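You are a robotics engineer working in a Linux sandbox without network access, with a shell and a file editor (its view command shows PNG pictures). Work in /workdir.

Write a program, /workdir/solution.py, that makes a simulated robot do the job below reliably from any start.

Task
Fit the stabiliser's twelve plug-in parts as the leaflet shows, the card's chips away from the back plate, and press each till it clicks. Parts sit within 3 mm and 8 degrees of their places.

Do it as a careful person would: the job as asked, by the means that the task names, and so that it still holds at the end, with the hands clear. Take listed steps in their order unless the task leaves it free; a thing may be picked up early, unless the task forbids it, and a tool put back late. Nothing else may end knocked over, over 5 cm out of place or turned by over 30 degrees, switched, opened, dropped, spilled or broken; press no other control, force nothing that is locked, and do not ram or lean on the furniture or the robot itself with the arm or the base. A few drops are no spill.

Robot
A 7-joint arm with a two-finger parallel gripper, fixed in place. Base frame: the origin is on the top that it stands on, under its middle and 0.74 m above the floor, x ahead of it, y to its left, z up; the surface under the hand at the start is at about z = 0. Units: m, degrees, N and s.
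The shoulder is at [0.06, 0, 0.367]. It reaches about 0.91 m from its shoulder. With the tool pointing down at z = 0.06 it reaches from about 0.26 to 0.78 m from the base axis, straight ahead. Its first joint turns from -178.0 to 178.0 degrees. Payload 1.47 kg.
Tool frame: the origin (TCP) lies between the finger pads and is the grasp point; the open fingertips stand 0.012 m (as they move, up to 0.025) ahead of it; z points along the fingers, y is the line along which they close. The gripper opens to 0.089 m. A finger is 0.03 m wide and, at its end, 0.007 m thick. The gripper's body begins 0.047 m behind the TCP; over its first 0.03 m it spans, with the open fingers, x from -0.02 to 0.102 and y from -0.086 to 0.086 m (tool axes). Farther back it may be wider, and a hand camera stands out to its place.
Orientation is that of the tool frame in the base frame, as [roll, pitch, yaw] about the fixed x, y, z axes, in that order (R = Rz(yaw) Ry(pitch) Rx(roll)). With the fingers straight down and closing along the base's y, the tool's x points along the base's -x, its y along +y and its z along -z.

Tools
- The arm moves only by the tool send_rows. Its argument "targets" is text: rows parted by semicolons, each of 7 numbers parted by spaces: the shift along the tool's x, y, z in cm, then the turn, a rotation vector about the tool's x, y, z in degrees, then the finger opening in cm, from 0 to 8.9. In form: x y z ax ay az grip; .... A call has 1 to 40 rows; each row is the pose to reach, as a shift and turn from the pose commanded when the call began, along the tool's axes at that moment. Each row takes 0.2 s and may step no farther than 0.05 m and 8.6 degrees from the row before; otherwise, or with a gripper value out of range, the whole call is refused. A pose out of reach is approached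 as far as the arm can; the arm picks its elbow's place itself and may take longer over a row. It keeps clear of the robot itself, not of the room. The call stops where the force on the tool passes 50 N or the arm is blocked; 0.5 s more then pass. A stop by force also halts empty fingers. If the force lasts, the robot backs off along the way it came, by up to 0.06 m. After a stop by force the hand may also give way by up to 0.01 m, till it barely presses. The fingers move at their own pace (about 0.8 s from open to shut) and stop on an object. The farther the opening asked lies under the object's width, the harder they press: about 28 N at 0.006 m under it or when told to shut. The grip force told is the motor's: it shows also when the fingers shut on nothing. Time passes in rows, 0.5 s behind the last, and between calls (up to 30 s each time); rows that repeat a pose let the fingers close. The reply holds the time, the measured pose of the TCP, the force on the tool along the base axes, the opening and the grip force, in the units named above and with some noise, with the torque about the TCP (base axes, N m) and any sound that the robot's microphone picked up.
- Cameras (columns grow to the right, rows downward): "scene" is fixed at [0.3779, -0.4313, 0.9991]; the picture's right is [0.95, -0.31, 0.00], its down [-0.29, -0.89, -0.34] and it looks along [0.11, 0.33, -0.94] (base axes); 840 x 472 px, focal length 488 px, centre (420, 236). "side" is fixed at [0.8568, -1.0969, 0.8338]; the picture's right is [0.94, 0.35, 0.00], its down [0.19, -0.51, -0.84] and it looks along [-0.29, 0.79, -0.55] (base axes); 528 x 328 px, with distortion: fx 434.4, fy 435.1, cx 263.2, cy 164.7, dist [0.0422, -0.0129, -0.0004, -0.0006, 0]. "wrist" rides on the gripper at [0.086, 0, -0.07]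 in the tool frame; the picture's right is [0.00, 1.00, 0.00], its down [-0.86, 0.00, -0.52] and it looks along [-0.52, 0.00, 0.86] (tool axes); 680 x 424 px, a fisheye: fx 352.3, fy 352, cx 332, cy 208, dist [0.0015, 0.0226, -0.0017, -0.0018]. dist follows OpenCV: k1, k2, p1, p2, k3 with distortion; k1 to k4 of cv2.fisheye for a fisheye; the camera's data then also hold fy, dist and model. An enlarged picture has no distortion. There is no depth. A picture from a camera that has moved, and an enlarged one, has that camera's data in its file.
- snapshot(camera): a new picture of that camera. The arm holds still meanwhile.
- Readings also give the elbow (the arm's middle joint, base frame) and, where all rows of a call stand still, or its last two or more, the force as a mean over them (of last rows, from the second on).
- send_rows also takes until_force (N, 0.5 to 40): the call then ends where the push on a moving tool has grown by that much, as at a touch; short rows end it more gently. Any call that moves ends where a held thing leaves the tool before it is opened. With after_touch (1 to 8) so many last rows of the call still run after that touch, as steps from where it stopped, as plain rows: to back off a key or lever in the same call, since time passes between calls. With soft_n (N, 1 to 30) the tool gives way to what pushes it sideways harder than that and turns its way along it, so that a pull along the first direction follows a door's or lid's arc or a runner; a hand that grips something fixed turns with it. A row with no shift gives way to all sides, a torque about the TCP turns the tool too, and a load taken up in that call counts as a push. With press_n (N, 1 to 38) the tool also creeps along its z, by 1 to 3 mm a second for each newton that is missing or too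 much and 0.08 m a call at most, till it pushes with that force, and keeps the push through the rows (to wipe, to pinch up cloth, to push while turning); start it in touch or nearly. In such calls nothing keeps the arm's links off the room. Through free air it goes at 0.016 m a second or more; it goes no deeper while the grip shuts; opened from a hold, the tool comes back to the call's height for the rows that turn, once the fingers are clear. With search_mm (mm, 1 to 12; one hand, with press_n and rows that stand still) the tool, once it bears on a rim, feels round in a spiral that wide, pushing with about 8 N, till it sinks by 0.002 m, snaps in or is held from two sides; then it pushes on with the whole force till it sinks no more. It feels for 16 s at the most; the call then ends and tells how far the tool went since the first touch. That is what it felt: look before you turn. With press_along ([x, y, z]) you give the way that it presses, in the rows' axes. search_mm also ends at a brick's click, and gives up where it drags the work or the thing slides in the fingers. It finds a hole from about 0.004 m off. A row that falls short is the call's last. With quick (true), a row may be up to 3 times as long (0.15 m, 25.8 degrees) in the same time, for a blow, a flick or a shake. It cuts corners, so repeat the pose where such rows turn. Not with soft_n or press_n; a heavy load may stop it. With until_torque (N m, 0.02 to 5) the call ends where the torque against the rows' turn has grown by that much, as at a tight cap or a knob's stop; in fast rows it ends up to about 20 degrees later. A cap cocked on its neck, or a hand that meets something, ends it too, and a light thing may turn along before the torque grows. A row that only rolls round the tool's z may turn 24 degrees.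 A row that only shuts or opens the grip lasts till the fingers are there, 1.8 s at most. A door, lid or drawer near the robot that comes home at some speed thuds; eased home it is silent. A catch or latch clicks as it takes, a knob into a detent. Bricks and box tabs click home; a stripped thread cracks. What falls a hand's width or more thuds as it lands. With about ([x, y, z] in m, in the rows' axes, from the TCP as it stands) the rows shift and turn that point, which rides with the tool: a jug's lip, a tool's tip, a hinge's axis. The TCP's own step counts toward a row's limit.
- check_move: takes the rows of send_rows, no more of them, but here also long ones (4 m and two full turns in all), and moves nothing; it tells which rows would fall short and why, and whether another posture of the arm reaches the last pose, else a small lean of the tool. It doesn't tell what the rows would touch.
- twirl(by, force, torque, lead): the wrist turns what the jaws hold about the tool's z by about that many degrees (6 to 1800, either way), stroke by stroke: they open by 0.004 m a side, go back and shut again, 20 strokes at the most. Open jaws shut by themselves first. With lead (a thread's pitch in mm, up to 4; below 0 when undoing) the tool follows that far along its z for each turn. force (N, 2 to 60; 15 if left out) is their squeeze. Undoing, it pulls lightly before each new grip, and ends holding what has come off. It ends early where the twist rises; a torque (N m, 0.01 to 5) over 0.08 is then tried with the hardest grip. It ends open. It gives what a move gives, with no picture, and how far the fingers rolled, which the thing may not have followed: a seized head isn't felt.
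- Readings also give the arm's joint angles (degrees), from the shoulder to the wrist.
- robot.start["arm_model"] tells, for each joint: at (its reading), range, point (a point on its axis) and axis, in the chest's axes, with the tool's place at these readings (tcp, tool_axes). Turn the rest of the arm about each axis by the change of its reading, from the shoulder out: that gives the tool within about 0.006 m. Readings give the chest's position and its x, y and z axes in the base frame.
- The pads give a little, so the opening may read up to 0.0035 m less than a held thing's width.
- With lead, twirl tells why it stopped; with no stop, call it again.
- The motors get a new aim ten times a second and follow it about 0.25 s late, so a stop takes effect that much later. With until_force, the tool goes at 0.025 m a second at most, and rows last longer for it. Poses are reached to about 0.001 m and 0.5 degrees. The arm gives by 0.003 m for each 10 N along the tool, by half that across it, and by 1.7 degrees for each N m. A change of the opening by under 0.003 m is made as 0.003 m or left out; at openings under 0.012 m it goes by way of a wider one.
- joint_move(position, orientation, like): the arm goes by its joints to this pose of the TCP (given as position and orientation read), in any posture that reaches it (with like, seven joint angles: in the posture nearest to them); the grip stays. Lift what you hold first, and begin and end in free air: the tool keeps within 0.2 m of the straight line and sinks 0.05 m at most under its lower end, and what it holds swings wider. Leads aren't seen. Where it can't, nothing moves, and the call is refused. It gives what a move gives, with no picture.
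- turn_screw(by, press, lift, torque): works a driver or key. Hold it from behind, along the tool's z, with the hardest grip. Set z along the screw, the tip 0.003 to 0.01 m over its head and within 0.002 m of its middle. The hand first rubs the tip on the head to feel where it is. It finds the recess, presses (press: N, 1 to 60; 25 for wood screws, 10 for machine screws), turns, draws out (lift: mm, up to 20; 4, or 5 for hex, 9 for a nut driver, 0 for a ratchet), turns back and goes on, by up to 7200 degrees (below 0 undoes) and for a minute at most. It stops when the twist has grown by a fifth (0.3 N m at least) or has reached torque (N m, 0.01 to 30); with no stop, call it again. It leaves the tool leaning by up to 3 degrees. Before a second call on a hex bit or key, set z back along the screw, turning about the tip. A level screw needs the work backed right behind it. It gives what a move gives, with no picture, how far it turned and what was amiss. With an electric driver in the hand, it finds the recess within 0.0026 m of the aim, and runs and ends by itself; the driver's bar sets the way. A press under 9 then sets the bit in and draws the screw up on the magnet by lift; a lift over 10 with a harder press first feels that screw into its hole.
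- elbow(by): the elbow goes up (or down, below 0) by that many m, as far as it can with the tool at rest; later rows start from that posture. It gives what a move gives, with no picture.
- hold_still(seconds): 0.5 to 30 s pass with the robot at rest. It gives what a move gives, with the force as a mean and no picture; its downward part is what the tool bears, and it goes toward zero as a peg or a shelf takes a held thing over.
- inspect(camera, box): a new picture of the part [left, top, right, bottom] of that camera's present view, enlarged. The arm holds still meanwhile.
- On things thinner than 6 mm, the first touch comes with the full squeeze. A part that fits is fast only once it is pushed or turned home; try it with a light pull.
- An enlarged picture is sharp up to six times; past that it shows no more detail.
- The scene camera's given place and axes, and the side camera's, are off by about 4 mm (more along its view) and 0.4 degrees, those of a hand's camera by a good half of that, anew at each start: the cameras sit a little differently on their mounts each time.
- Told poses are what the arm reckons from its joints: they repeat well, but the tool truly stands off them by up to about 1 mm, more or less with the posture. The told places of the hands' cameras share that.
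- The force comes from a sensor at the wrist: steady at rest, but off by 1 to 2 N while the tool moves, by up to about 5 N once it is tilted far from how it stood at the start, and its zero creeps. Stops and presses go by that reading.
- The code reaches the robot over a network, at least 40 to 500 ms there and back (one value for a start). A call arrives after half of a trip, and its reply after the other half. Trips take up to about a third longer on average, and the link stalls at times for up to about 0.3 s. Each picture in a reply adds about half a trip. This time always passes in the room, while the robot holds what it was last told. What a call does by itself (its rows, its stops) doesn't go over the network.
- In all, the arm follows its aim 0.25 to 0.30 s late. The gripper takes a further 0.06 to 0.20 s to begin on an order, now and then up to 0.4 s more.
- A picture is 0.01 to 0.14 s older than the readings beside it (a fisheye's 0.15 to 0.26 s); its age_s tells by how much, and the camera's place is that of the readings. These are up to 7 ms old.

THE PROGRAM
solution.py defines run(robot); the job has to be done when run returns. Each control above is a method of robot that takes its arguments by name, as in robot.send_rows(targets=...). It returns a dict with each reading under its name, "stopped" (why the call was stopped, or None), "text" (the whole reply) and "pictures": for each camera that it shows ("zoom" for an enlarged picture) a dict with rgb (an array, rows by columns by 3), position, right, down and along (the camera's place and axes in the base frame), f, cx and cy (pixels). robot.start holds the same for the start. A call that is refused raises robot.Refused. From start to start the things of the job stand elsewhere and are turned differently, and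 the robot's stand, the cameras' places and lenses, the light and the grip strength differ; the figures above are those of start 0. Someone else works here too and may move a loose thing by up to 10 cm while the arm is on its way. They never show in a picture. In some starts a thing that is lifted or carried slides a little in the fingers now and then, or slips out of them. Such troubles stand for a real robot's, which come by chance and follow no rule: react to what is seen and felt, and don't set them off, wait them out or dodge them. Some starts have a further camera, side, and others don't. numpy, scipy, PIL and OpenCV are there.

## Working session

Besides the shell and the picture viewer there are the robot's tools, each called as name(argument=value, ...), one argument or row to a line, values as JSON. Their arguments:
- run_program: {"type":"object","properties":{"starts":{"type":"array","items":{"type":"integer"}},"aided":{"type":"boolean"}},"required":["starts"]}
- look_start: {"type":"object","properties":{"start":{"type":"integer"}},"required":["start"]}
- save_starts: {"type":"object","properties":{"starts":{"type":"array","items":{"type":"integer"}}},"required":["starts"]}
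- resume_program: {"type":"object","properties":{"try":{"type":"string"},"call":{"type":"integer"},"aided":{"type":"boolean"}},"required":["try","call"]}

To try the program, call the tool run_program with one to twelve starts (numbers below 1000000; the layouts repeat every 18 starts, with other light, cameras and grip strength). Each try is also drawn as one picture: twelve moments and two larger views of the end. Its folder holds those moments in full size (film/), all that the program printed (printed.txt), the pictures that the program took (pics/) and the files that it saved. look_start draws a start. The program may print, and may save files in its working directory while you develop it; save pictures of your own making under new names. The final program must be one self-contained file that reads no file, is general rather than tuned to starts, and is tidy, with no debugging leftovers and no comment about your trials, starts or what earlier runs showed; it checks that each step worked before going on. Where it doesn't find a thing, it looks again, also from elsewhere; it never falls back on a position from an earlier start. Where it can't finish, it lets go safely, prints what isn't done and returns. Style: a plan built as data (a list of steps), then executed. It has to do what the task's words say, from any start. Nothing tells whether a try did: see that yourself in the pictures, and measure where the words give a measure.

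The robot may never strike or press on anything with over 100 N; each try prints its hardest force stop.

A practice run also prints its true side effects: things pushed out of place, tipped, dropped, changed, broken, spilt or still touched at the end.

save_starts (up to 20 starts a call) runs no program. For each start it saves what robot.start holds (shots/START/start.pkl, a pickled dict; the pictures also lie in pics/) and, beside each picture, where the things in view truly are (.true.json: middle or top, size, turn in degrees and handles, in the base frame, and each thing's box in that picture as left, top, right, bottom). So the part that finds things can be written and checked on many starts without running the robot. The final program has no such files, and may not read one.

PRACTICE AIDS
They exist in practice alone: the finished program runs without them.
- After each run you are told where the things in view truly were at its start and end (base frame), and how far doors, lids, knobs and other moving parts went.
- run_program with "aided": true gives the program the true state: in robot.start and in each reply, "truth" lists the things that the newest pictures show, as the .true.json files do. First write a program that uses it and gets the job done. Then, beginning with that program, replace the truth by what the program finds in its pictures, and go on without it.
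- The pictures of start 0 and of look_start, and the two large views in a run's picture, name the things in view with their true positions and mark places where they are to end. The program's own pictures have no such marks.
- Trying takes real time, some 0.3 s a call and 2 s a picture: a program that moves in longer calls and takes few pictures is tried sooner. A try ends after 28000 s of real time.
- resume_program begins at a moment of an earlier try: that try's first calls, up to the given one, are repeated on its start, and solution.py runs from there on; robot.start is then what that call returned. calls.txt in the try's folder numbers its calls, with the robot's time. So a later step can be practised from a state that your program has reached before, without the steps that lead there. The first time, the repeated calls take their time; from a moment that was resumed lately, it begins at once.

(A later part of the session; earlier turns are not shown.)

View /workdir/view/m0.png

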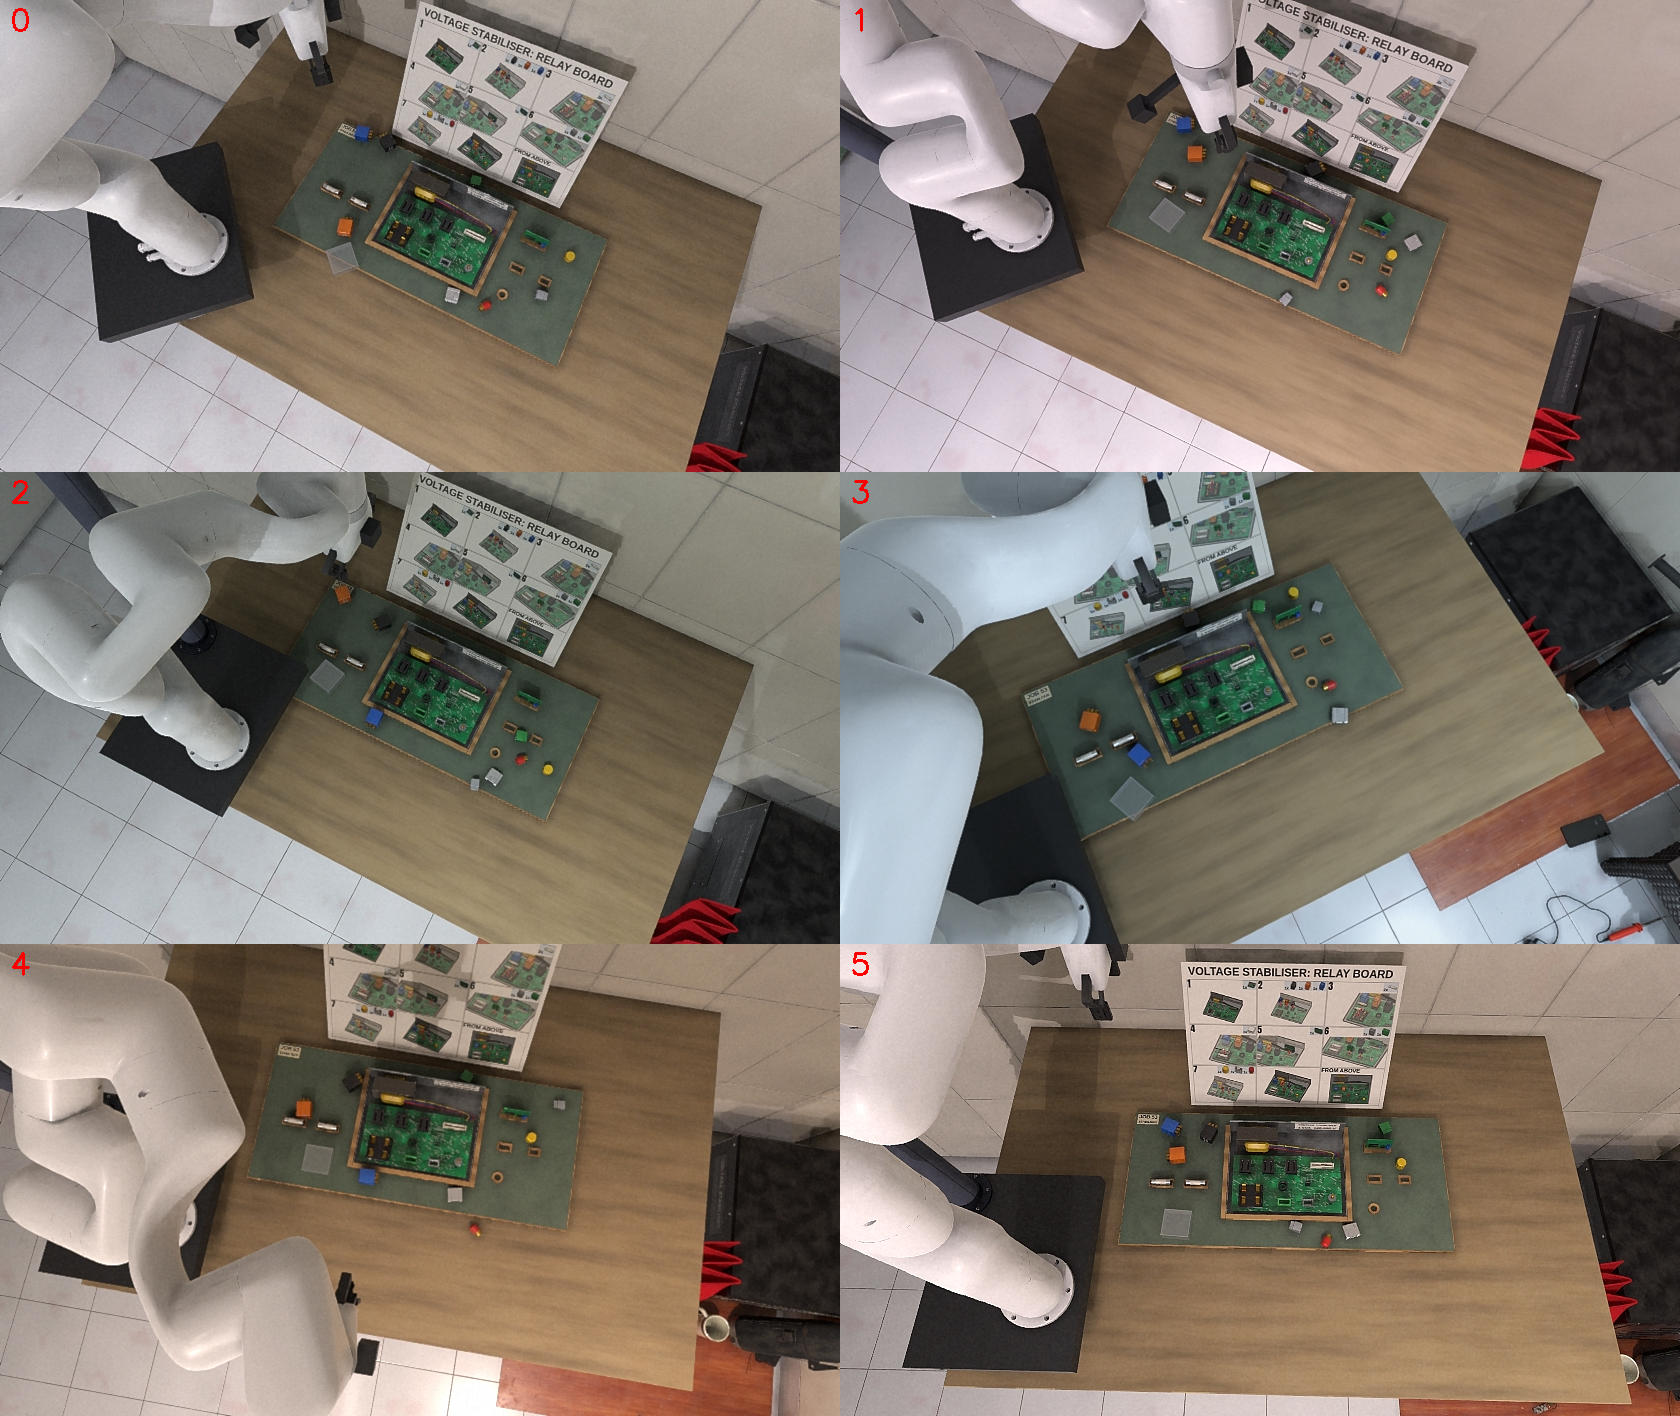

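View /workdir/view/m1.png

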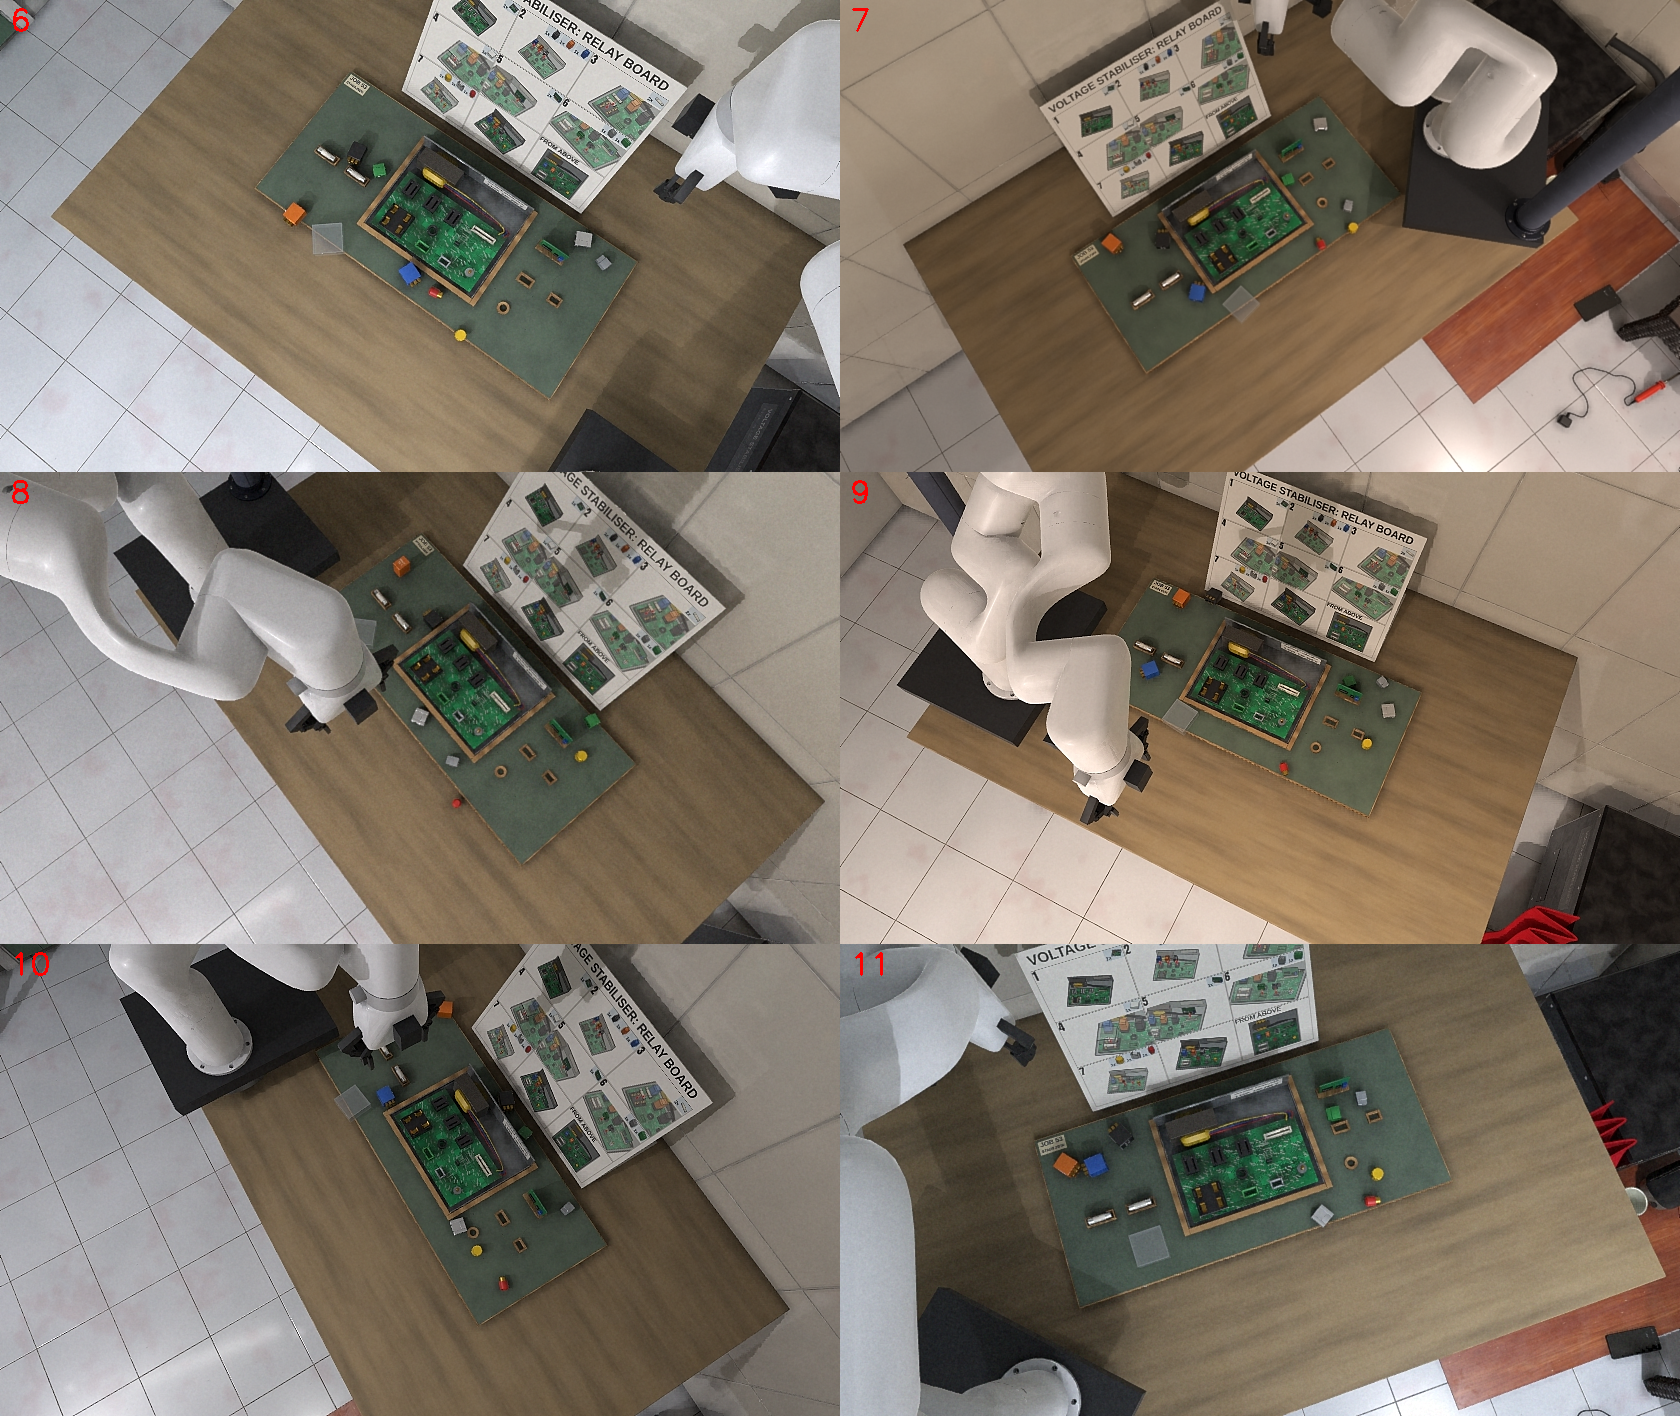

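View /workdir/view/m2.png

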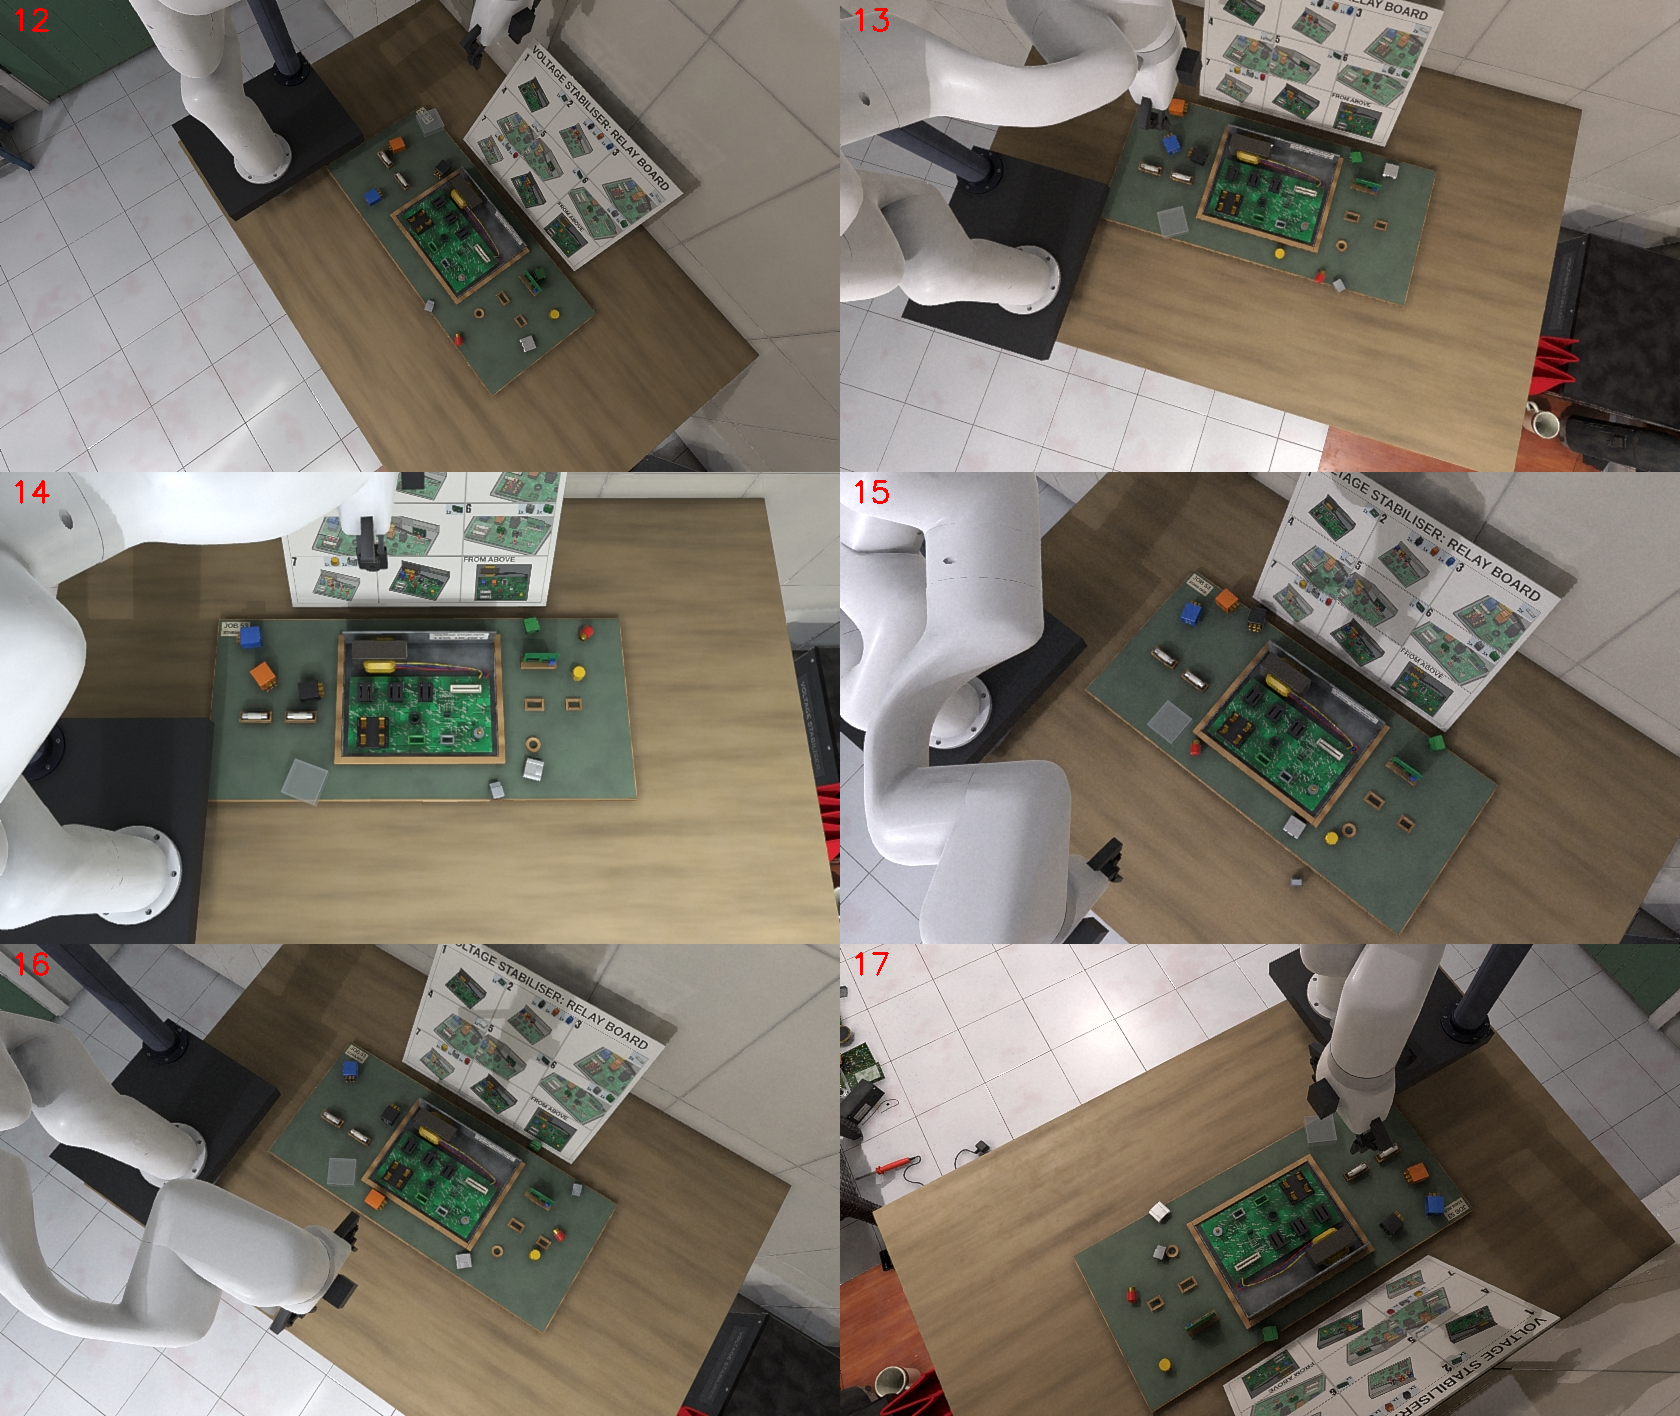

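```bash
cd /workdir; cat > dev/tab.py <<'E'
import json,numpy as np,glob,sys
for s in map(int,sys.argv[1:]):
    T={}
    L=[]
    for f in sorted(glob.glob(f'shots/{s}/pics/*.true.json')):
        for t in json.load(open(f))['things']:
            k=(t['name'],tuple(t['centre']))
            T[k]=t
    T=list(T.values())
    ch=[t for t in T if t['name']=='stabiliser chassis'][0]
    c=np.array(ch['centre']);a=np.radians(ch['yaw'])
    R=np.array([[np.cos(a),-np.sin(a),0],[np.sin(a),np.cos(a),0],[0,0,1]])
    print('START',s,'chassis',c,ch['yaw'], 'robot in chassis frame',(R.T@(-c))[:2].round(3))
    for t in sorted(T,key=lambda t:t['name']):
        if t is ch: continue
        p=R.T@(np.array(t['centre'])-c*[1,1,0])
        extra={k:v for k,v in t.items() if k not in('name','centre','size','yaw','tilt','foot_top_z','box')}
        print(f"  {t['name']:22s} {p[0]*1000:6.0f} {p[1]*1000:6.0f} {p[2]*1000:4.0f} yaw {(t['yaw']-ch['yaw']+180)%360-180:5.0f} tilt {t['tilt']:3d} z {t['foot_top_z']} r={np.hypot(*t['centre'][:2]):.2f}",t['size'],extra or '')
E
python3 dev/tab.py 0 1 2 3 4 5 6 7 8 9 10 11 12 13 14 15 16 17
```

```text
START 0 chassis [ 0.539 -0.083  0.036] -45.0 robot in chassis frame [-0.44  -0.322]
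  black relay              -204    129   22 yaw    73 tilt  90 z [0.011, 0.032] r=0.51 [0.021, 0.028, 0.038] 
  blue relay               -260    122   22 yaw    78 tilt  90 z [0.011, 0.032] r=0.48 [0.021, 0.028, 0.038] 
  cartridge fuse           -185    -33   23 yaw     0 tilt   0 z [0.018, 0.028] r=0.39 [0.038, 0.01, 0.01] 
  cartridge fuse           -255    -33   23 yaw     0 tilt   0 z [0.018, 0.028] r=0.34 [0.038, 0.01, 0.01] 
  control card              190     54   34 yaw     0 tilt   1 z [0.011, 0.057] r=0.73 [0.054, 0.008, 0.046] 
  fuse cover               -151   -161   23 yaw   138 tilt   0 z [0.011, 0.034] r=0.33 [0.054, 0.054, 0.023] 
  green link block           19    131   18 yaw    12 tilt  90 z [0.011, 0.024] r=0.65 [0.022, 0.013, 0.023] 
  grey link block           247    -44   18 yaw   -80 tilt  90 z [0.011, 0.024] r=0.74 [0.017, 0.013, 0.023] 
  heat sink                  86   -125   16 yaw   102 tilt  90 z [0.011, 0.021] r=0.56 [0.028, 0.01, 0.026] 
  orange relay             -183    -94   22 yaw   106 tilt  90 z [0.011, 0.032] r=0.34 [0.021, 0.028, 0.038] 
  pilot lamp                153   -116   19 yaw   -60 tilt  90 z [0.011, 0.027] r=0.63 [0.016, 0.016, 0.025] 
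  stabiliser job board       -0    -13   11 yaw     0 tilt   0 z [0.0, 0.021] r=0.54 [0.66, 0.3, 0.021] 
  stabiliser leaflet         -0    257  133 yaw     0 tilt   0 z [0.0, 0.265] r=0.73 [0.42, 0.193, 0.265] 
  trimmer cap               268     60   19 yaw    59 tilt   0 z [0.011, 0.027] r=0.80 [0.02, 0.019, 0.016] 
START 1 chassis [ 0.539 -0.154  0.036] -45.0 robot in chassis frame [-0.49  -0.272]
  black relay                27    130   22 yaw    66 tilt  90 z [0.011, 0.032] r=0.66 [0.021, 0.028, 0.038] 
  blue relay               -275    112   22 yaw    67 tilt  90 z [0.011, 0.032] r=0.44 [0.021, 0.028, 0.038] 
  cartridge fuse           -185    -33   23 yaw     0 tilt   0 z [0.018, 0.028] r=0.39 [0.038, 0.01, 0.01] 
  cartridge fuse           -255    -32   23 yaw     0 tilt   0 z [0.018, 0.028] r=0.34 [0.038, 0.01, 0.01] 
  control card              190     54   34 yaw     0 tilt   1 z [0.011, 0.057] r=0.75 [0.054, 0.008, 0.046] 
  fuse cover               -217    -93   23 yaw    78 tilt   0 z [0.011, 0.034] r=0.33 [0.054, 0.054, 0.023] 
  green link block          208     91   18 yaw  -121 tilt  90 z [0.011, 0.024] r=0.79 [0.022, 0.013, 0.023] 
  grey link block            78   -151   18 yaw   -19 tilt  90 z [0.011, 0.024] r=0.58 [0.017, 0.013, 0.023] 
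  heat sink                 274     64   16 yaw  -128 tilt  90 z [0.011, 0.021] r=0.83 [0.028, 0.01, 0.026] 
  orange relay             -222     61   22 yaw    65 tilt  90 z [0.011, 0.032] r=0.43 [0.021, 0.028, 0.038] 
  pilot lamp                250    -57   19 yaw   -99 tilt  90 z [0.011, 0.027] r=0.77 [0.016, 0.016, 0.025] 
  stabiliser job board       -0    -13   11 yaw     0 tilt   0 z [0.0, 0.021] r=0.55 [0.66, 0.3, 0.021] 
  stabiliser leaflet         -0    257  133 yaw     0 tilt   0 z [0.0, 0.265] r=0.72 [0.42, 0.193, 0.265] 
  trimmer cap               242     21   19 yaw   114 tilt   0 z [0.011, 0.027] r=0.79 [0.02, 0.019, 0.016] 
START 2 chassis [0.39  0.322 0.036] 0.0 robot in chassis frame [-0.39  -0.322]
  black relay              -177     76   22 yaw   171 tilt  90 z [0.011, 0.032] r=0.45 [0.021, 0.028, 0.038] 
  blue relay                -88   -128   22 yaw  -152 tilt  90 z [0.011, 0.032] r=0.36 [0.021, 0.028, 0.038] 
  cartridge fuse           -185    -32   23 yaw     0 tilt   0 z [0.018, 0.028] r=0.36 [0.038, 0.01, 0.01] 
  cartridge fuse           -255    -32   23 yaw     0 tilt   0 z [0.018, 0.028] r=0.32 [0.038, 0.01, 0.01] 
  control card              190     54   34 yaw     0 tilt   1 z [0.011, 0.057] r=0.69 [0.054, 0.008, 0.046] 
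  fuse cover               -222    -90   23 yaw   168 tilt   0 z [0.011, 0.034] r=0.29 [0.054, 0.054, 0.023] 
  green link block          210    -20   18 yaw   -71 tilt  90 z [0.011, 0.024] r=0.67 [0.022, 0.013, 0.023] 
  grey link block           166   -158   18 yaw  -160 tilt  90 z [0.011, 0.024] r=0.58 [0.017, 0.013, 0.023] 
  heat sink                 194   -125   16 yaw    -9 tilt  90 z [0.011, 0.021] r=0.62 [0.028, 0.01, 0.026] 
  orange relay             -290    102   22 yaw   120 tilt  90 z [0.011, 0.032] r=0.44 [0.021, 0.028, 0.038] 
  pilot lamp                231    -66   19 yaw    67 tilt  90 z [0.011, 0.027] r=0.67 [0.016, 0.016, 0.025] 
  stabiliser job board        0    -12   11 yaw     0 tilt   0 z [0.0, 0.021] r=0.50 [0.66, 0.3, 0.021] 
  stabiliser leaflet          0    258  133 yaw     0 tilt   0 z [0.0, 0.265] r=0.70 [0.42, 0.193, 0.265] 
  trimmer cap               289    -61   19 yaw  -149 tilt   0 z [0.011, 0.027] r=0.73 [0.02, 0.019, 0.016] 
START 3 chassis [0.44  0.272 0.036] 0.0 robot in chassis frame [-0.44  -0.272]
  black relay                20    136   22 yaw    86 tilt  90 z [0.011, 0.032] r=0.61 [0.021, 0.028, 0.038] 
  blue relay               -168    -73   22 yaw     9 tilt  90 z [0.011, 0.032] r=0.34 [0.021, 0.028, 0.038] 
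  cartridge fuse           -185    -32   23 yaw     0 tilt   0 z [0.018, 0.028] r=0.35 [0.038, 0.01, 0.01] 
  cartridge fuse           -255    -32   23 yaw     0 tilt   0 z [0.018, 0.028] r=0.30 [0.038, 0.01, 0.01] 
  control card              190     54   34 yaw     0 tilt   1 z [0.011, 0.057] r=0.71 [0.054, 0.008, 0.046] 
  fuse cover               -209   -137   23 yaw   -64 tilt   0 z [0.011, 0.034] r=0.27 [0.054, 0.054, 0.023] 
  green link block          152    106   18 yaw    58 tilt  90 z [0.011, 0.024] r=0.70 [0.022, 0.013, 0.023] 
  grey link block           255     55   18 yaw   -47 tilt  90 z [0.011, 0.024] r=0.77 [0.017, 0.013, 0.023] 
  heat sink                 192   -157   16 yaw   152 tilt  90 z [0.011, 0.021] r=0.64 [0.028, 0.01, 0.026] 
  orange relay             -225     29   22 yaw    78 tilt  90 z [0.011, 0.032] r=0.37 [0.021, 0.028, 0.038] 
  pilot lamp                200    -98   19 yaw  -126 tilt  90 z [0.011, 0.027] r=0.66 [0.016, 0.016, 0.025] 
  stabiliser job board        0    -12   11 yaw     0 tilt   0 z [0.0, 0.021] r=0.51 [0.66, 0.3, 0.021] 
  stabiliser leaflet          3    259  133 yaw     0 tilt   0 z [0.0, 0.265] r=0.69 [0.42, 0.193, 0.265] 
  trimmer cap               225    103   19 yaw   114 tilt   0 z [0.011, 0.027] r=0.76 [0.02, 0.019, 0.016] Traceback (most recent call last):
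  File "/workdir/dev/tab.py", line 10, in <module>
    ch=[t for t in T if t['name']=='stabiliser chassis'][0]
       ~~~~~~~~~~~~~~~~~~~~~~~~~~~~~~~~~~~~~~~~~~~~~~~~~^^^
IndexError: list index out of range
```

```bash
cd /workdir; cat > solution.py <<'E'
import numpy as np
def run(robot):
    s=robot.start
    print(s['text'])
    r=robot.inspect(camera='scene',box=[390,0,640,210])
    print(r['text']); print({k:(v if k!='rgb' else v.shape) for k,v in r['pictures']['zoom'].items()})
    for box in ([400,20,540,100],[470,40,610,120],[520,70,660,150],[390,70,530,150],[390,100,530,180],[440,120,580,200],[490,130,630,210],[370,150,510,230],[370,200,510,280],[420,210,560,290],[300,110,440,190],[300,170,440,250],[480,220,620,300],[430,260,570,340]):
        r=robot.inspect(camera='scene',box=box)
        print(r['text'])
    r=robot.inspect(camera='wrist',box=[60,90,260,290])
    print(r['text']); print({k:(v if k!='rgb' else v.shape) for k,v in r['pictures']['zoom'].items()})
    print(robot.start.get('truth'))
E
```

```text
(no output)
```

run_program(
  starts=[0],
  aided=true,
)

```text
start 0: the program ran to its end; ended at 2 s after 16 calls; force stops 0; side effects: none; picture: runs/002_start0/film.png
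truly, at the start (base frame, m): blue relay middle [0.442, 0.187, 0.022], turned 33.0 degrees; orange relay middle [0.343, -0.02, 0.022], turned 61.0 degrees; black relay middle [0.486, 0.152, 0.022], turned 28.0 degrees; cartridge fuse middle [0.385, 0.025, 0.023], turned -45.0 degrees; cartridge fuse middle [0.336, 0.074, 0.023], turned -45.0 degrees; fuse cover middle [0.318, -0.09, 0.023], turned 93.0 degrees; control card middle [0.712, -0.179, 0.034], turned -45.0 degrees; green link block middle [0.645, -0.004, 0.018], turned -33.0 degrees; grey link block middle [0.683, -0.289, 0.018], turned -125.0 degrees; pilot lamp middle [0.565, -0.273, 0.019], turned -105.0 degrees; heat sink middle [0.511, -0.232, 0.016], turned 57.0 degrees; trimmer cap middle [0.771, -0.23, 0.019], turned 14.0 degrees; stabiliser chassis middle [0.539, -0.083, 0.036], turned -45.0 degrees; stabiliser leaflet middle [0.721, 0.099, 0.133], turned -45.0 degrees; stabiliser job board middle [0.53, -0.092, 0.011], turned -45.0 degrees
truly, at the end (base frame, m): blue relay middle [0.442, 0.187, 0.022], turned 33.0 degrees; orange relay middle [0.343, -0.02, 0.022], turned 61.0 degrees; black relay middle [0.486, 0.152, 0.022], turned 28.0 degrees; cartridge fuse middle [0.385, 0.025, 0.023], turned -45.0 degrees; cartridge fuse middle [0.336, 0.074, 0.023], turned -45.0 degrees; fuse cover middle [0.318, -0.09, 0.023], turned 93.0 degrees; control card middle [0.712, -0.179, 0.034], turned -45.0 degrees; green link block middle [0.645, -0.004, 0.018], turned -33.0 degrees; grey link block middle [0.683, -0.289, 0.018], turned -125.0 degrees; pilot lamp middle [0.565, -0.273, 0.019], turned -105.0 degrees; heat sink middle [0.511, -0.232, 0.016], turned 57.0 degrees; trimmer cap middle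 [0.771, -0.23, 0.019], turned 14.0 degrees; stabiliser chassis middle [0.539, -0.083, 0.036], turned -45.0 degrees; stabiliser leaflet middle [0.721, 0.099, 0.133], turned -45.0 degrees; stabiliser job board middle [0.53, -0.092, 0.011], turned -45.0 degrees
41 times; it has an f, cx and cy of its own
{'position': array([0.3001, 0.1695, 0.3891]), 'right': array([-7.0e-04,  1.0e+00,  1.3e-03]), 'down': array([ 8.549e-01, -1.000e-04,  5.186e-01]), 'along': array([ 0.5186,  0.0015, -0.8549]), 'f': 849.4, 'cx': 855.9, 'cy': 399.8, 'age_s': 0.166, 'rgb': (680, 680, 3)}
[{'name': 'blue relay', 'centre': [0.442, 0.187, 0.022], 'size': [0.021, 0.028, 0.038], 'yaw': 33.0, 'tilt': 90, 'foot_top_z': [0.011, 0.032]}, {'name': 'orange relay', 'centre': [0.343, -0.02, 0.022], 'size': [0.021, 0.028, 0.038], 'yaw': 61.0, 'tilt': 90, 'foot_top_z': [0.011, 0.032]}, {'name': 'black relay', 'centre': [0.486, 0.152, 0.022], 'size': [0.021, 0.028, 0.038], 'yaw': 28.0, 'tilt': 90, 'foot_top_z': [0.011, 0.032]}, {'name': 'cartridge fuse', 'centre': [0.385, 0.025, 0.023], 'size': [0.038, 0.01, 0.01], 'yaw': -45.0, 'tilt': 0, 'foot_top_z': [0.018, 0.028]}, {'name': 'cartridge fuse', 'centre': [0.336, 0.074, 0.023], 'size': [0.038, 0.01, 0.01], 'yaw': -45.0, 'tilt': 0, 'foot_top_z': [0.018, 0.028]}, {'name': 'fuse cover', 'centre': [0.318, -0.09, 0.023], 'size': [0.054, 0.054, 0.023], 'yaw': 93.0, 'tilt': 0, 'foot_top_z': [0.011, 0.034]}, {'name': 'control card', 'centre': [0.712, -0.179, 0.034], 'size': [0.054, 0.008, 0.046], 'yaw': -45.0, 'tilt': 1, 'foot_top_z': [0.011, 0.057]}, {'name': 'green link block', 'centre': [0.645, -0.004, 0.018], 'size': [0.022, 0.013, 0.023], 'yaw': -33.0, 'tilt': 90, 'foot_top_z': [0.011, 0.024]}, {'name': 'grey link block', 'centre': [0.683, -0.289, 0.018], 'size':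 [0.017, 0.013, 0.023], 'yaw': -125.0, 'tilt': 90, 'foot_top_z': [0.011, 0.024]}, {'name': 'pilot lamp', 'centre': [0.565, -0.273, 0.019], 'size': [0.016, 0.016, 0.025], 'yaw': -105.0, 'tilt': 90, 'foot_top_z': [0.011, 0.027]}, {'name': 'heat sink', 'centre': [0.511, -0.232, 0.016], 'size': [0.028, 0.01, 0.026], 'yaw': 57.0, 'tilt': 90, 'foot_top_z': [0.011, 0.021]}, {'name': 'trimmer cap', 'centre': [0.771, -0.23, 0.019], 'size': [0.02, 0.019, 0.016], 'yaw': 14.0, 'tilt': 0, 'foot_top_z': [0.011, 0.027]}, {'name': 'stabiliser chassis', 'centre': [0.539, -0.083, 0.036], 'size': [0.24, 0.19, 0.05], 'yaw': -45.0, 'tilt': 0, 'foot_top_z': [0.011, 0.061]}, {'name': 'stabiliser leaflet', 'centre': [0.721, 0.099, 0.133], 'size': [0.42, 0.193, 0.265], 'yaw': -45.0, 'tilt': 0, 'foot_top_z': [0.0, 0.265]}, {'name': 'stabiliser job board', 'centre': [0.53, -0.092, 0.011], 'size': [0.66, 0.3, 0.021], 'yaw': -45.0, 'tilt': 0, 'foot_top_z': [0.0, 0.021]}]
```

```bash
cd /workdir; ls -R runs | head -80; cat runs/002_start0/printed.txt | head -60; cat runs/002_start0/calls.txt;  sed -i "s/^    ch=\[t for t in T if t\['name'\]=='stabiliser chassis'\]\[0\]/    ch=[t for t in T if t['name']=='stabiliser chassis']\n    if not ch:\n        ch=[dict(t) for t in T if t['name']=='stabiliser job board'];a=np.radians(ch[0]['yaw']);ch[0]['centre']=[ch[0]['centre'][0]-np.sin(a)*.0125,ch[0]['centre'][1]+np.cos(a)*.0125,.036];print([t['name'] for t in T])\n    ch=ch[0]/" dev/tab.py; python3 dev/tab.py 4 5 6 7 8 9 10 11 12 13 14 15 16 17 | grep -v "job board  \|cartridge fuse  " | cut -c1-90
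```

```text
runs:
002_start0

runs/002_start0:
calls.txt
film
film.png
pics
printed.txt
solution.py

runs/002_start0/film:
00_0s.png
01_0s.png
02_0s.png
03_0s.png
04_0s.png
05_0s.png
06_2s.png
07_2s.png
08_2s.png
09_2s.png
10_2s.png
11_2s.png

runs/002_start0/pics:
000_scene.json
000_scene.png
000_side.json
000_side.png
000_wrist.json
000_wrist.png
001_zoom.json
001_zoom.png
002_zoom.json
002_zoom.png
003_zoom.json
003_zoom.png
004_zoom.json
004_zoom.png
005_zoom.json
005_zoom.png
006_zoom.json
006_zoom.png
007_zoom.json
007_zoom.png
008_zoom.json
008_zoom.png
009_zoom.json
009_zoom.png
010_zoom.json
010_zoom.png
011_zoom.json
011_zoom.png
012_zoom.json
012_zoom.png
013_zoom.json
013_zoom.png
014_zoom.json
014_zoom.png
015_zoom.json
015_zoom.png
016_zoom.json
016_zoom.png
time_s: 0.0
position: [0.3867, 0.1703, 0.3194]
orientation: [-180.0, 0.1, -180.0]
wrist_force: [0.0, 0.0, 0.0]
wrist_torque: [0.0, 0.0, 0.0]
width: 0.0888
grip_force: 0.0
joint angles: [57.5, -21.6, -27.4, 137.2, -11.0, 62.5, -143.1]
elbow: [0.0461, -0.0669, 0.657]
chest position: [-0.0001, -0.0, 0.367]
chest axes: [[1.0, 0.0002, 0.0], [-0.0002, 1.0, 0.0], [0.0, 0.0, 1.0]]
2.25 times; it has an f, cx and cy of its own
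{'position': array([ 0.3779, -0.4313,  0.9991]), 'right': array([ 0.9519, -0.3065,  0.    ]), 'down': array([-0.2878, -0.894 , -0.3433]), 'along': array([ 0.1052,  0.3268, -0.9392]), 'f': 1097.2, 'cx': 206.5, 'cy': 530.4, 'age_s': 0.028, 'rgb': (472, 840, 3)}
5.90 times; it has an f, cx and cy of its own
5.90 times; it has an f, cx and cy of its own
5.90 times; it has an f, cx and cy of its own
5.90 times; it has an f, cx and cy of its own
5.90 times; it has an f, cx and cy of its own
5.90 times; it has an f, cx and cy of its own
5.90 times; it has an f, cx and cy of its own
5.90 times; it has an f, cx and cy of its own
5.90 times; it has an f, cx and cy of its own
5.90 times; it has an f, cx and cy of its own
5.90 times; it has an f, cx and cy of its own
5.90 times; it has an f, cx and cy of its own
5.90 times; it has an f, cx and cy of its own
5.90 times; it has an f, cx and cy of its own
2.41 times; it has an f, cx and cy of its own
{'position': array([0.3001, 0.1695, 0.3891]), 'right': array([-7.0e-04,  1.0e+00,  1.3e-03]), 'down': array([ 8.549e-01, -1.000e-04,  5.186e-01]), 'along': array([ 0.5186,  0.0015, -0.8549]), 'f': 849.4, 'cx': 855.9, 'cy': 399.8, 'age_s': 0.166, 'rgb': (680, 680, 3)}
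[{'name': 'blue relay', 'centre': [0.442, 0.187, 0.022], 'size': [0.021, 0.028, 0.038], 'yaw': 33.0, 'tilt': 90, 'foot_top_z': [0.011, 0.032]}, {'name': 'orange relay', 'centre': [0.343, -0.02, 0.022], 'size': [0.021, 0.028, 0.038], 'yaw': 61.0, 'tilt': 90, 'foot_top_z': [0.011, 0.032]}, {'name': 'black relay', 'centre': [0.486, 0.152, 0.022], 'size': [0.021, 0.028, 0.038], 'yaw': 28.0, 'tilt': 90, 'foot_top_z': [0.011, 0.032]}, {'name': 'cartridge fuse', 'centre': [0.385, 0.025, 0.023], 'size': [0.038, 0.01, 0.01], 'yaw': -45.0, 'tilt': 0, 'foot_top_z': [0.018, 0.028]}, {'name': 'cartridge fuse', 'centre': [0.336, 0.074, 0.023], 'size': [0.038, 0.01, 0.01], 'yaw': -45.0, 'tilt': 0, 'foot_top_z': [0.018, 0.028]}, {'name': 'fuse cover', 'centre': [0.318, -0.09, 0.023], 'size': [0.054, 0.054, 0.023], 'yaw': 93.0, 'tilt': 0, 'foot_top_z': [0.011, 0.034]}, {'name': 'control card', 'centre': [0.712, -0.179, 0.034], 'size': [0.054, 0.008, 0.046], 'yaw': -45.0, 'tilt': 1, 'foot_top_z': [0.011, 0.057]}, {'name': 'green link block', 'centre': [0.645, -0.004, 0.018], 'size': [0.022, 0.013, 0.023], 'yaw': -33.0, 'tilt': 90, 'foot_top_z': [0.011, 0.024]}, {'name': 'grey link block', 'centre': [0.683, -0.289, 0.018], 'size': [0.017, 0.013, 0.023], 'yaw': -125.0, 'tilt': 90, 'foot_top_z': [0.011, 0.024]}, {'name': 'pilot lamp', 'centre': [0.565, -0.273, 0.019], 'size': [0.016, 0.016, 0.025], 'yaw': -105.0, 'tilt': 90, 'foot_top_z': [0.011, 0.027]}, {'name': 'heat sink', 'centre': [0.511, -0.232, 0.016], 'size': [0.028, 0.01, 0.026], 'yaw': 57.0, 'tilt': 90, 'foot_top_z': [0.011, 0.021]}, {'name': 'trimmer cap', 'centre': [0.771, -0.23, 0.019], 'size': [0.02, 0.019, 0.016], 'yaw': 14.0, 'tilt': 0, 'foot_top_z': [0.011, 0.027]}, {'name': 'stabiliser chassis', 'centre': [0.539, -0.083, 0.036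], 'size': [0.24, 0.19, 0.05], 'yaw': -45.0, 'tilt': 0, 'foot_top_z': [0.011, 0.061]}, {'name': 'stabiliser leaflet', 'centre': [0.721, 0.099, 0.133], 'size': [0.42, 0.193, 0.265], 'yaw': -45.0, 'tilt': 0, 'foot_top_z': [0.0, 0.265]}, {'name': 'stabiliser job board', 'centre': [0.53, -0.092, 0.011], 'size': [0.66, 0.3, 0.021], 'yaw': -45.0, 'tilt': 0, 'foot_top_z': [0.0, 0.021]}]
1 0.1 s inspect
2 0.2 s inspect
3 0.4 s inspect
4 0.5 s inspect
5 0.7 s inspect
6 0.8 s inspect
7 1.0 s inspect
8 1.1 s inspect
9 1.3 s inspect
10 1.4 s inspect
11 1.6 s inspect
12 1.7 s inspect
13 1.9 s inspect
14 2.0 s inspect
15 2.2 s inspect
16 2.4 s inspectTraceback (most recent call last):
  File "/workdir/dev/tab.py", line 12, in <module>
    ch=[dict(t) for t in T if t['name']=='stabiliser job board'];a=np.radians(ch[0]['yaw']);ch[0]['centre']=[ch[0]['centre'][0]-np.sin(a)*.0125,ch[0]['centre'][1]+np.cos(a)*.0125,.036];print([t['name'] for t in T])
                                                                              ~~^^^
IndexError: list index out of range
```

```bash
cd /workdir; cat shots/4/pics/*.true.json | head -c 1500; ls -la shots/*/pics/*scene.true.json; python3 - <<'E'
import cv2,numpy as np
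ims=[cv2.imread(f'runs/002_start0/pics/{i:03d}_zoom.png') for i in range(1,17)]
cv2.imwrite('view/a.png',np.vstack([np.hstack(ims[i:i+2]) for i in (0,2,4,6)]))
cv2.imwrite('view/b.png',np.vstack([np.hstack(ims[i:i+2]) for i in (8,10,12)]))
E
```

```text
{"time_s": 0.0, "things": [{"name": "blue relay", "centre": [0.408, 0.151, 0.022], "size": [0.021, 0.028, 0.038], "yaw": 51.0, "tilt": 90, "foot_top_z": [0.011, 0.032], "box": [359, 225, 379, 241]}, {"name": "orange relay", "centre": [0.25, 0.27, 0.022], "size": [0.021, 0.028, 0.038], "yaw": 102.0, "tilt": 90, "foot_top_z": [0.011, 0.032], "box": [297, 154, 313, 175]}, {"name": "black relay", "centre": [0.339, 0.343, 0.022], "size": [0.021, 0.028, 0.038], "yaw": 76.0, "tilt": 90, "foot_top_z": [0.011, 0.032], "box": [342, 129, 364, 150]}, {"name": "cartridge fuse", "centre": [0.305, 0.24, 0.023], "size": [0.038, 0.01, 0.01], "yaw": 0.0, "tilt": 0, "foot_top_z": [0.018, 0.028], "box": [318, 179, 337, 186]}, {"name": "cartridge fuse", "centre": [0.235, 0.24, 0.023], "size": [0.038, 0.01, 0.01], "yaw": 0.0, "tilt": 0, "foot_top_z": [0.018, 0.028], "box": [284, 173, 304, 181]}, {"name": "fuse cover", "centre": [0.3, 0.168, 0.023], "size": [0.054, 0.054, 0.023], "yaw": 0.0, "tilt": 0, "foot_top_z": [0.011, 0.034], "box": [301, 200, 335, 232]}, {"name": "control card", "centre": [0.68, 0.326, 0.034], "size": [0.054, 0.008, 0.046], "yaw": 0.0, "tilt": 1, "foot_top_z": [0.011, 0.057], "box": [502, 164, 531, 175]}, {"name": "green link block", "centre": [0.571, 0.395, 0.018], "size": [0.022, 0.013, 0.023], "yaw": -20.0, "tilt": 90, "foot_top_z": [0.011, 0.024], "box": [460, 126, 474, 140]}, {"name": "grey link block", "centre": [0.769, 0.367, 0.018], "size": [0.017, 0.013, 0.023], "ya-rw-r--r-- 1 agent agent 2647 Jan  1  1970 shots/0/pics/000_scene.true.json
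-rw-r--r-- 1 agent agent 2647 Jan  1  1970 shots/1/pics/000_scene.true.json
-rw-r--r-- 1 agent agent 2619 Jan  1  1970 shots/10/pics/000_scene.true.json
-rw-r--r-- 1 agent agent 2648 Jan  1  1970 shots/11/pics/000_scene.true.json
-rw-r--r-- 1 agent agent 2625 Jan  1  1970 shots/12/pics/000_scene.true.json
-rw-r--r-- 1 agent agent 2617 Jan  1  1970 shots/13/pics/000_scene.true.json
-rw-r--r-- 1 agent agent 2618 Jan  1  1970 shots/14/pics/000_scene.true.json
-rw-r--r-- 1 agent agent 2101 Jan  1  1970 shots/15/pics/000_scene.true.json
-rw-r--r-- 1 agent agent 2446 Jan  1  1970 shots/16/pics/000_scene.true.json
-rw-r--r-- 1 agent agent 2625 Jan  1  1970 shots/17/pics/000_scene.true.json
-rw-r--r-- 1 agent agent 2622 Jan  1  1970 shots/2/pics/000_scene.true.json
-rw-r--r-- 1 agent agent 2620 Jan  1  1970 shots/3/pics/000_scene.true.json
-rw-r--r-- 1 agent agent 2099 Jan  1  1970 shots/4/pics/000_scene.true.json
-rw-r--r-- 1 agent agent 2273 Jan  1  1970 shots/5/pics/000_scene.true.json
-rw-r--r-- 1 agent agent 2655 Jan  1  1970 shots/6/pics/000_scene.true.json
-rw-r--r-- 1 agent agent 2650 Jan  1  1970 shots/7/pics/000_scene.true.json
-rw-r--r-- 1 agent agent 2410 Jan  1  1970 shots/8/pics/000_scene.true.json
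-rw-r--r-- 1 agent agent 2104 Jan  1  1970 shots/9/pics/000_scene.true.json
```

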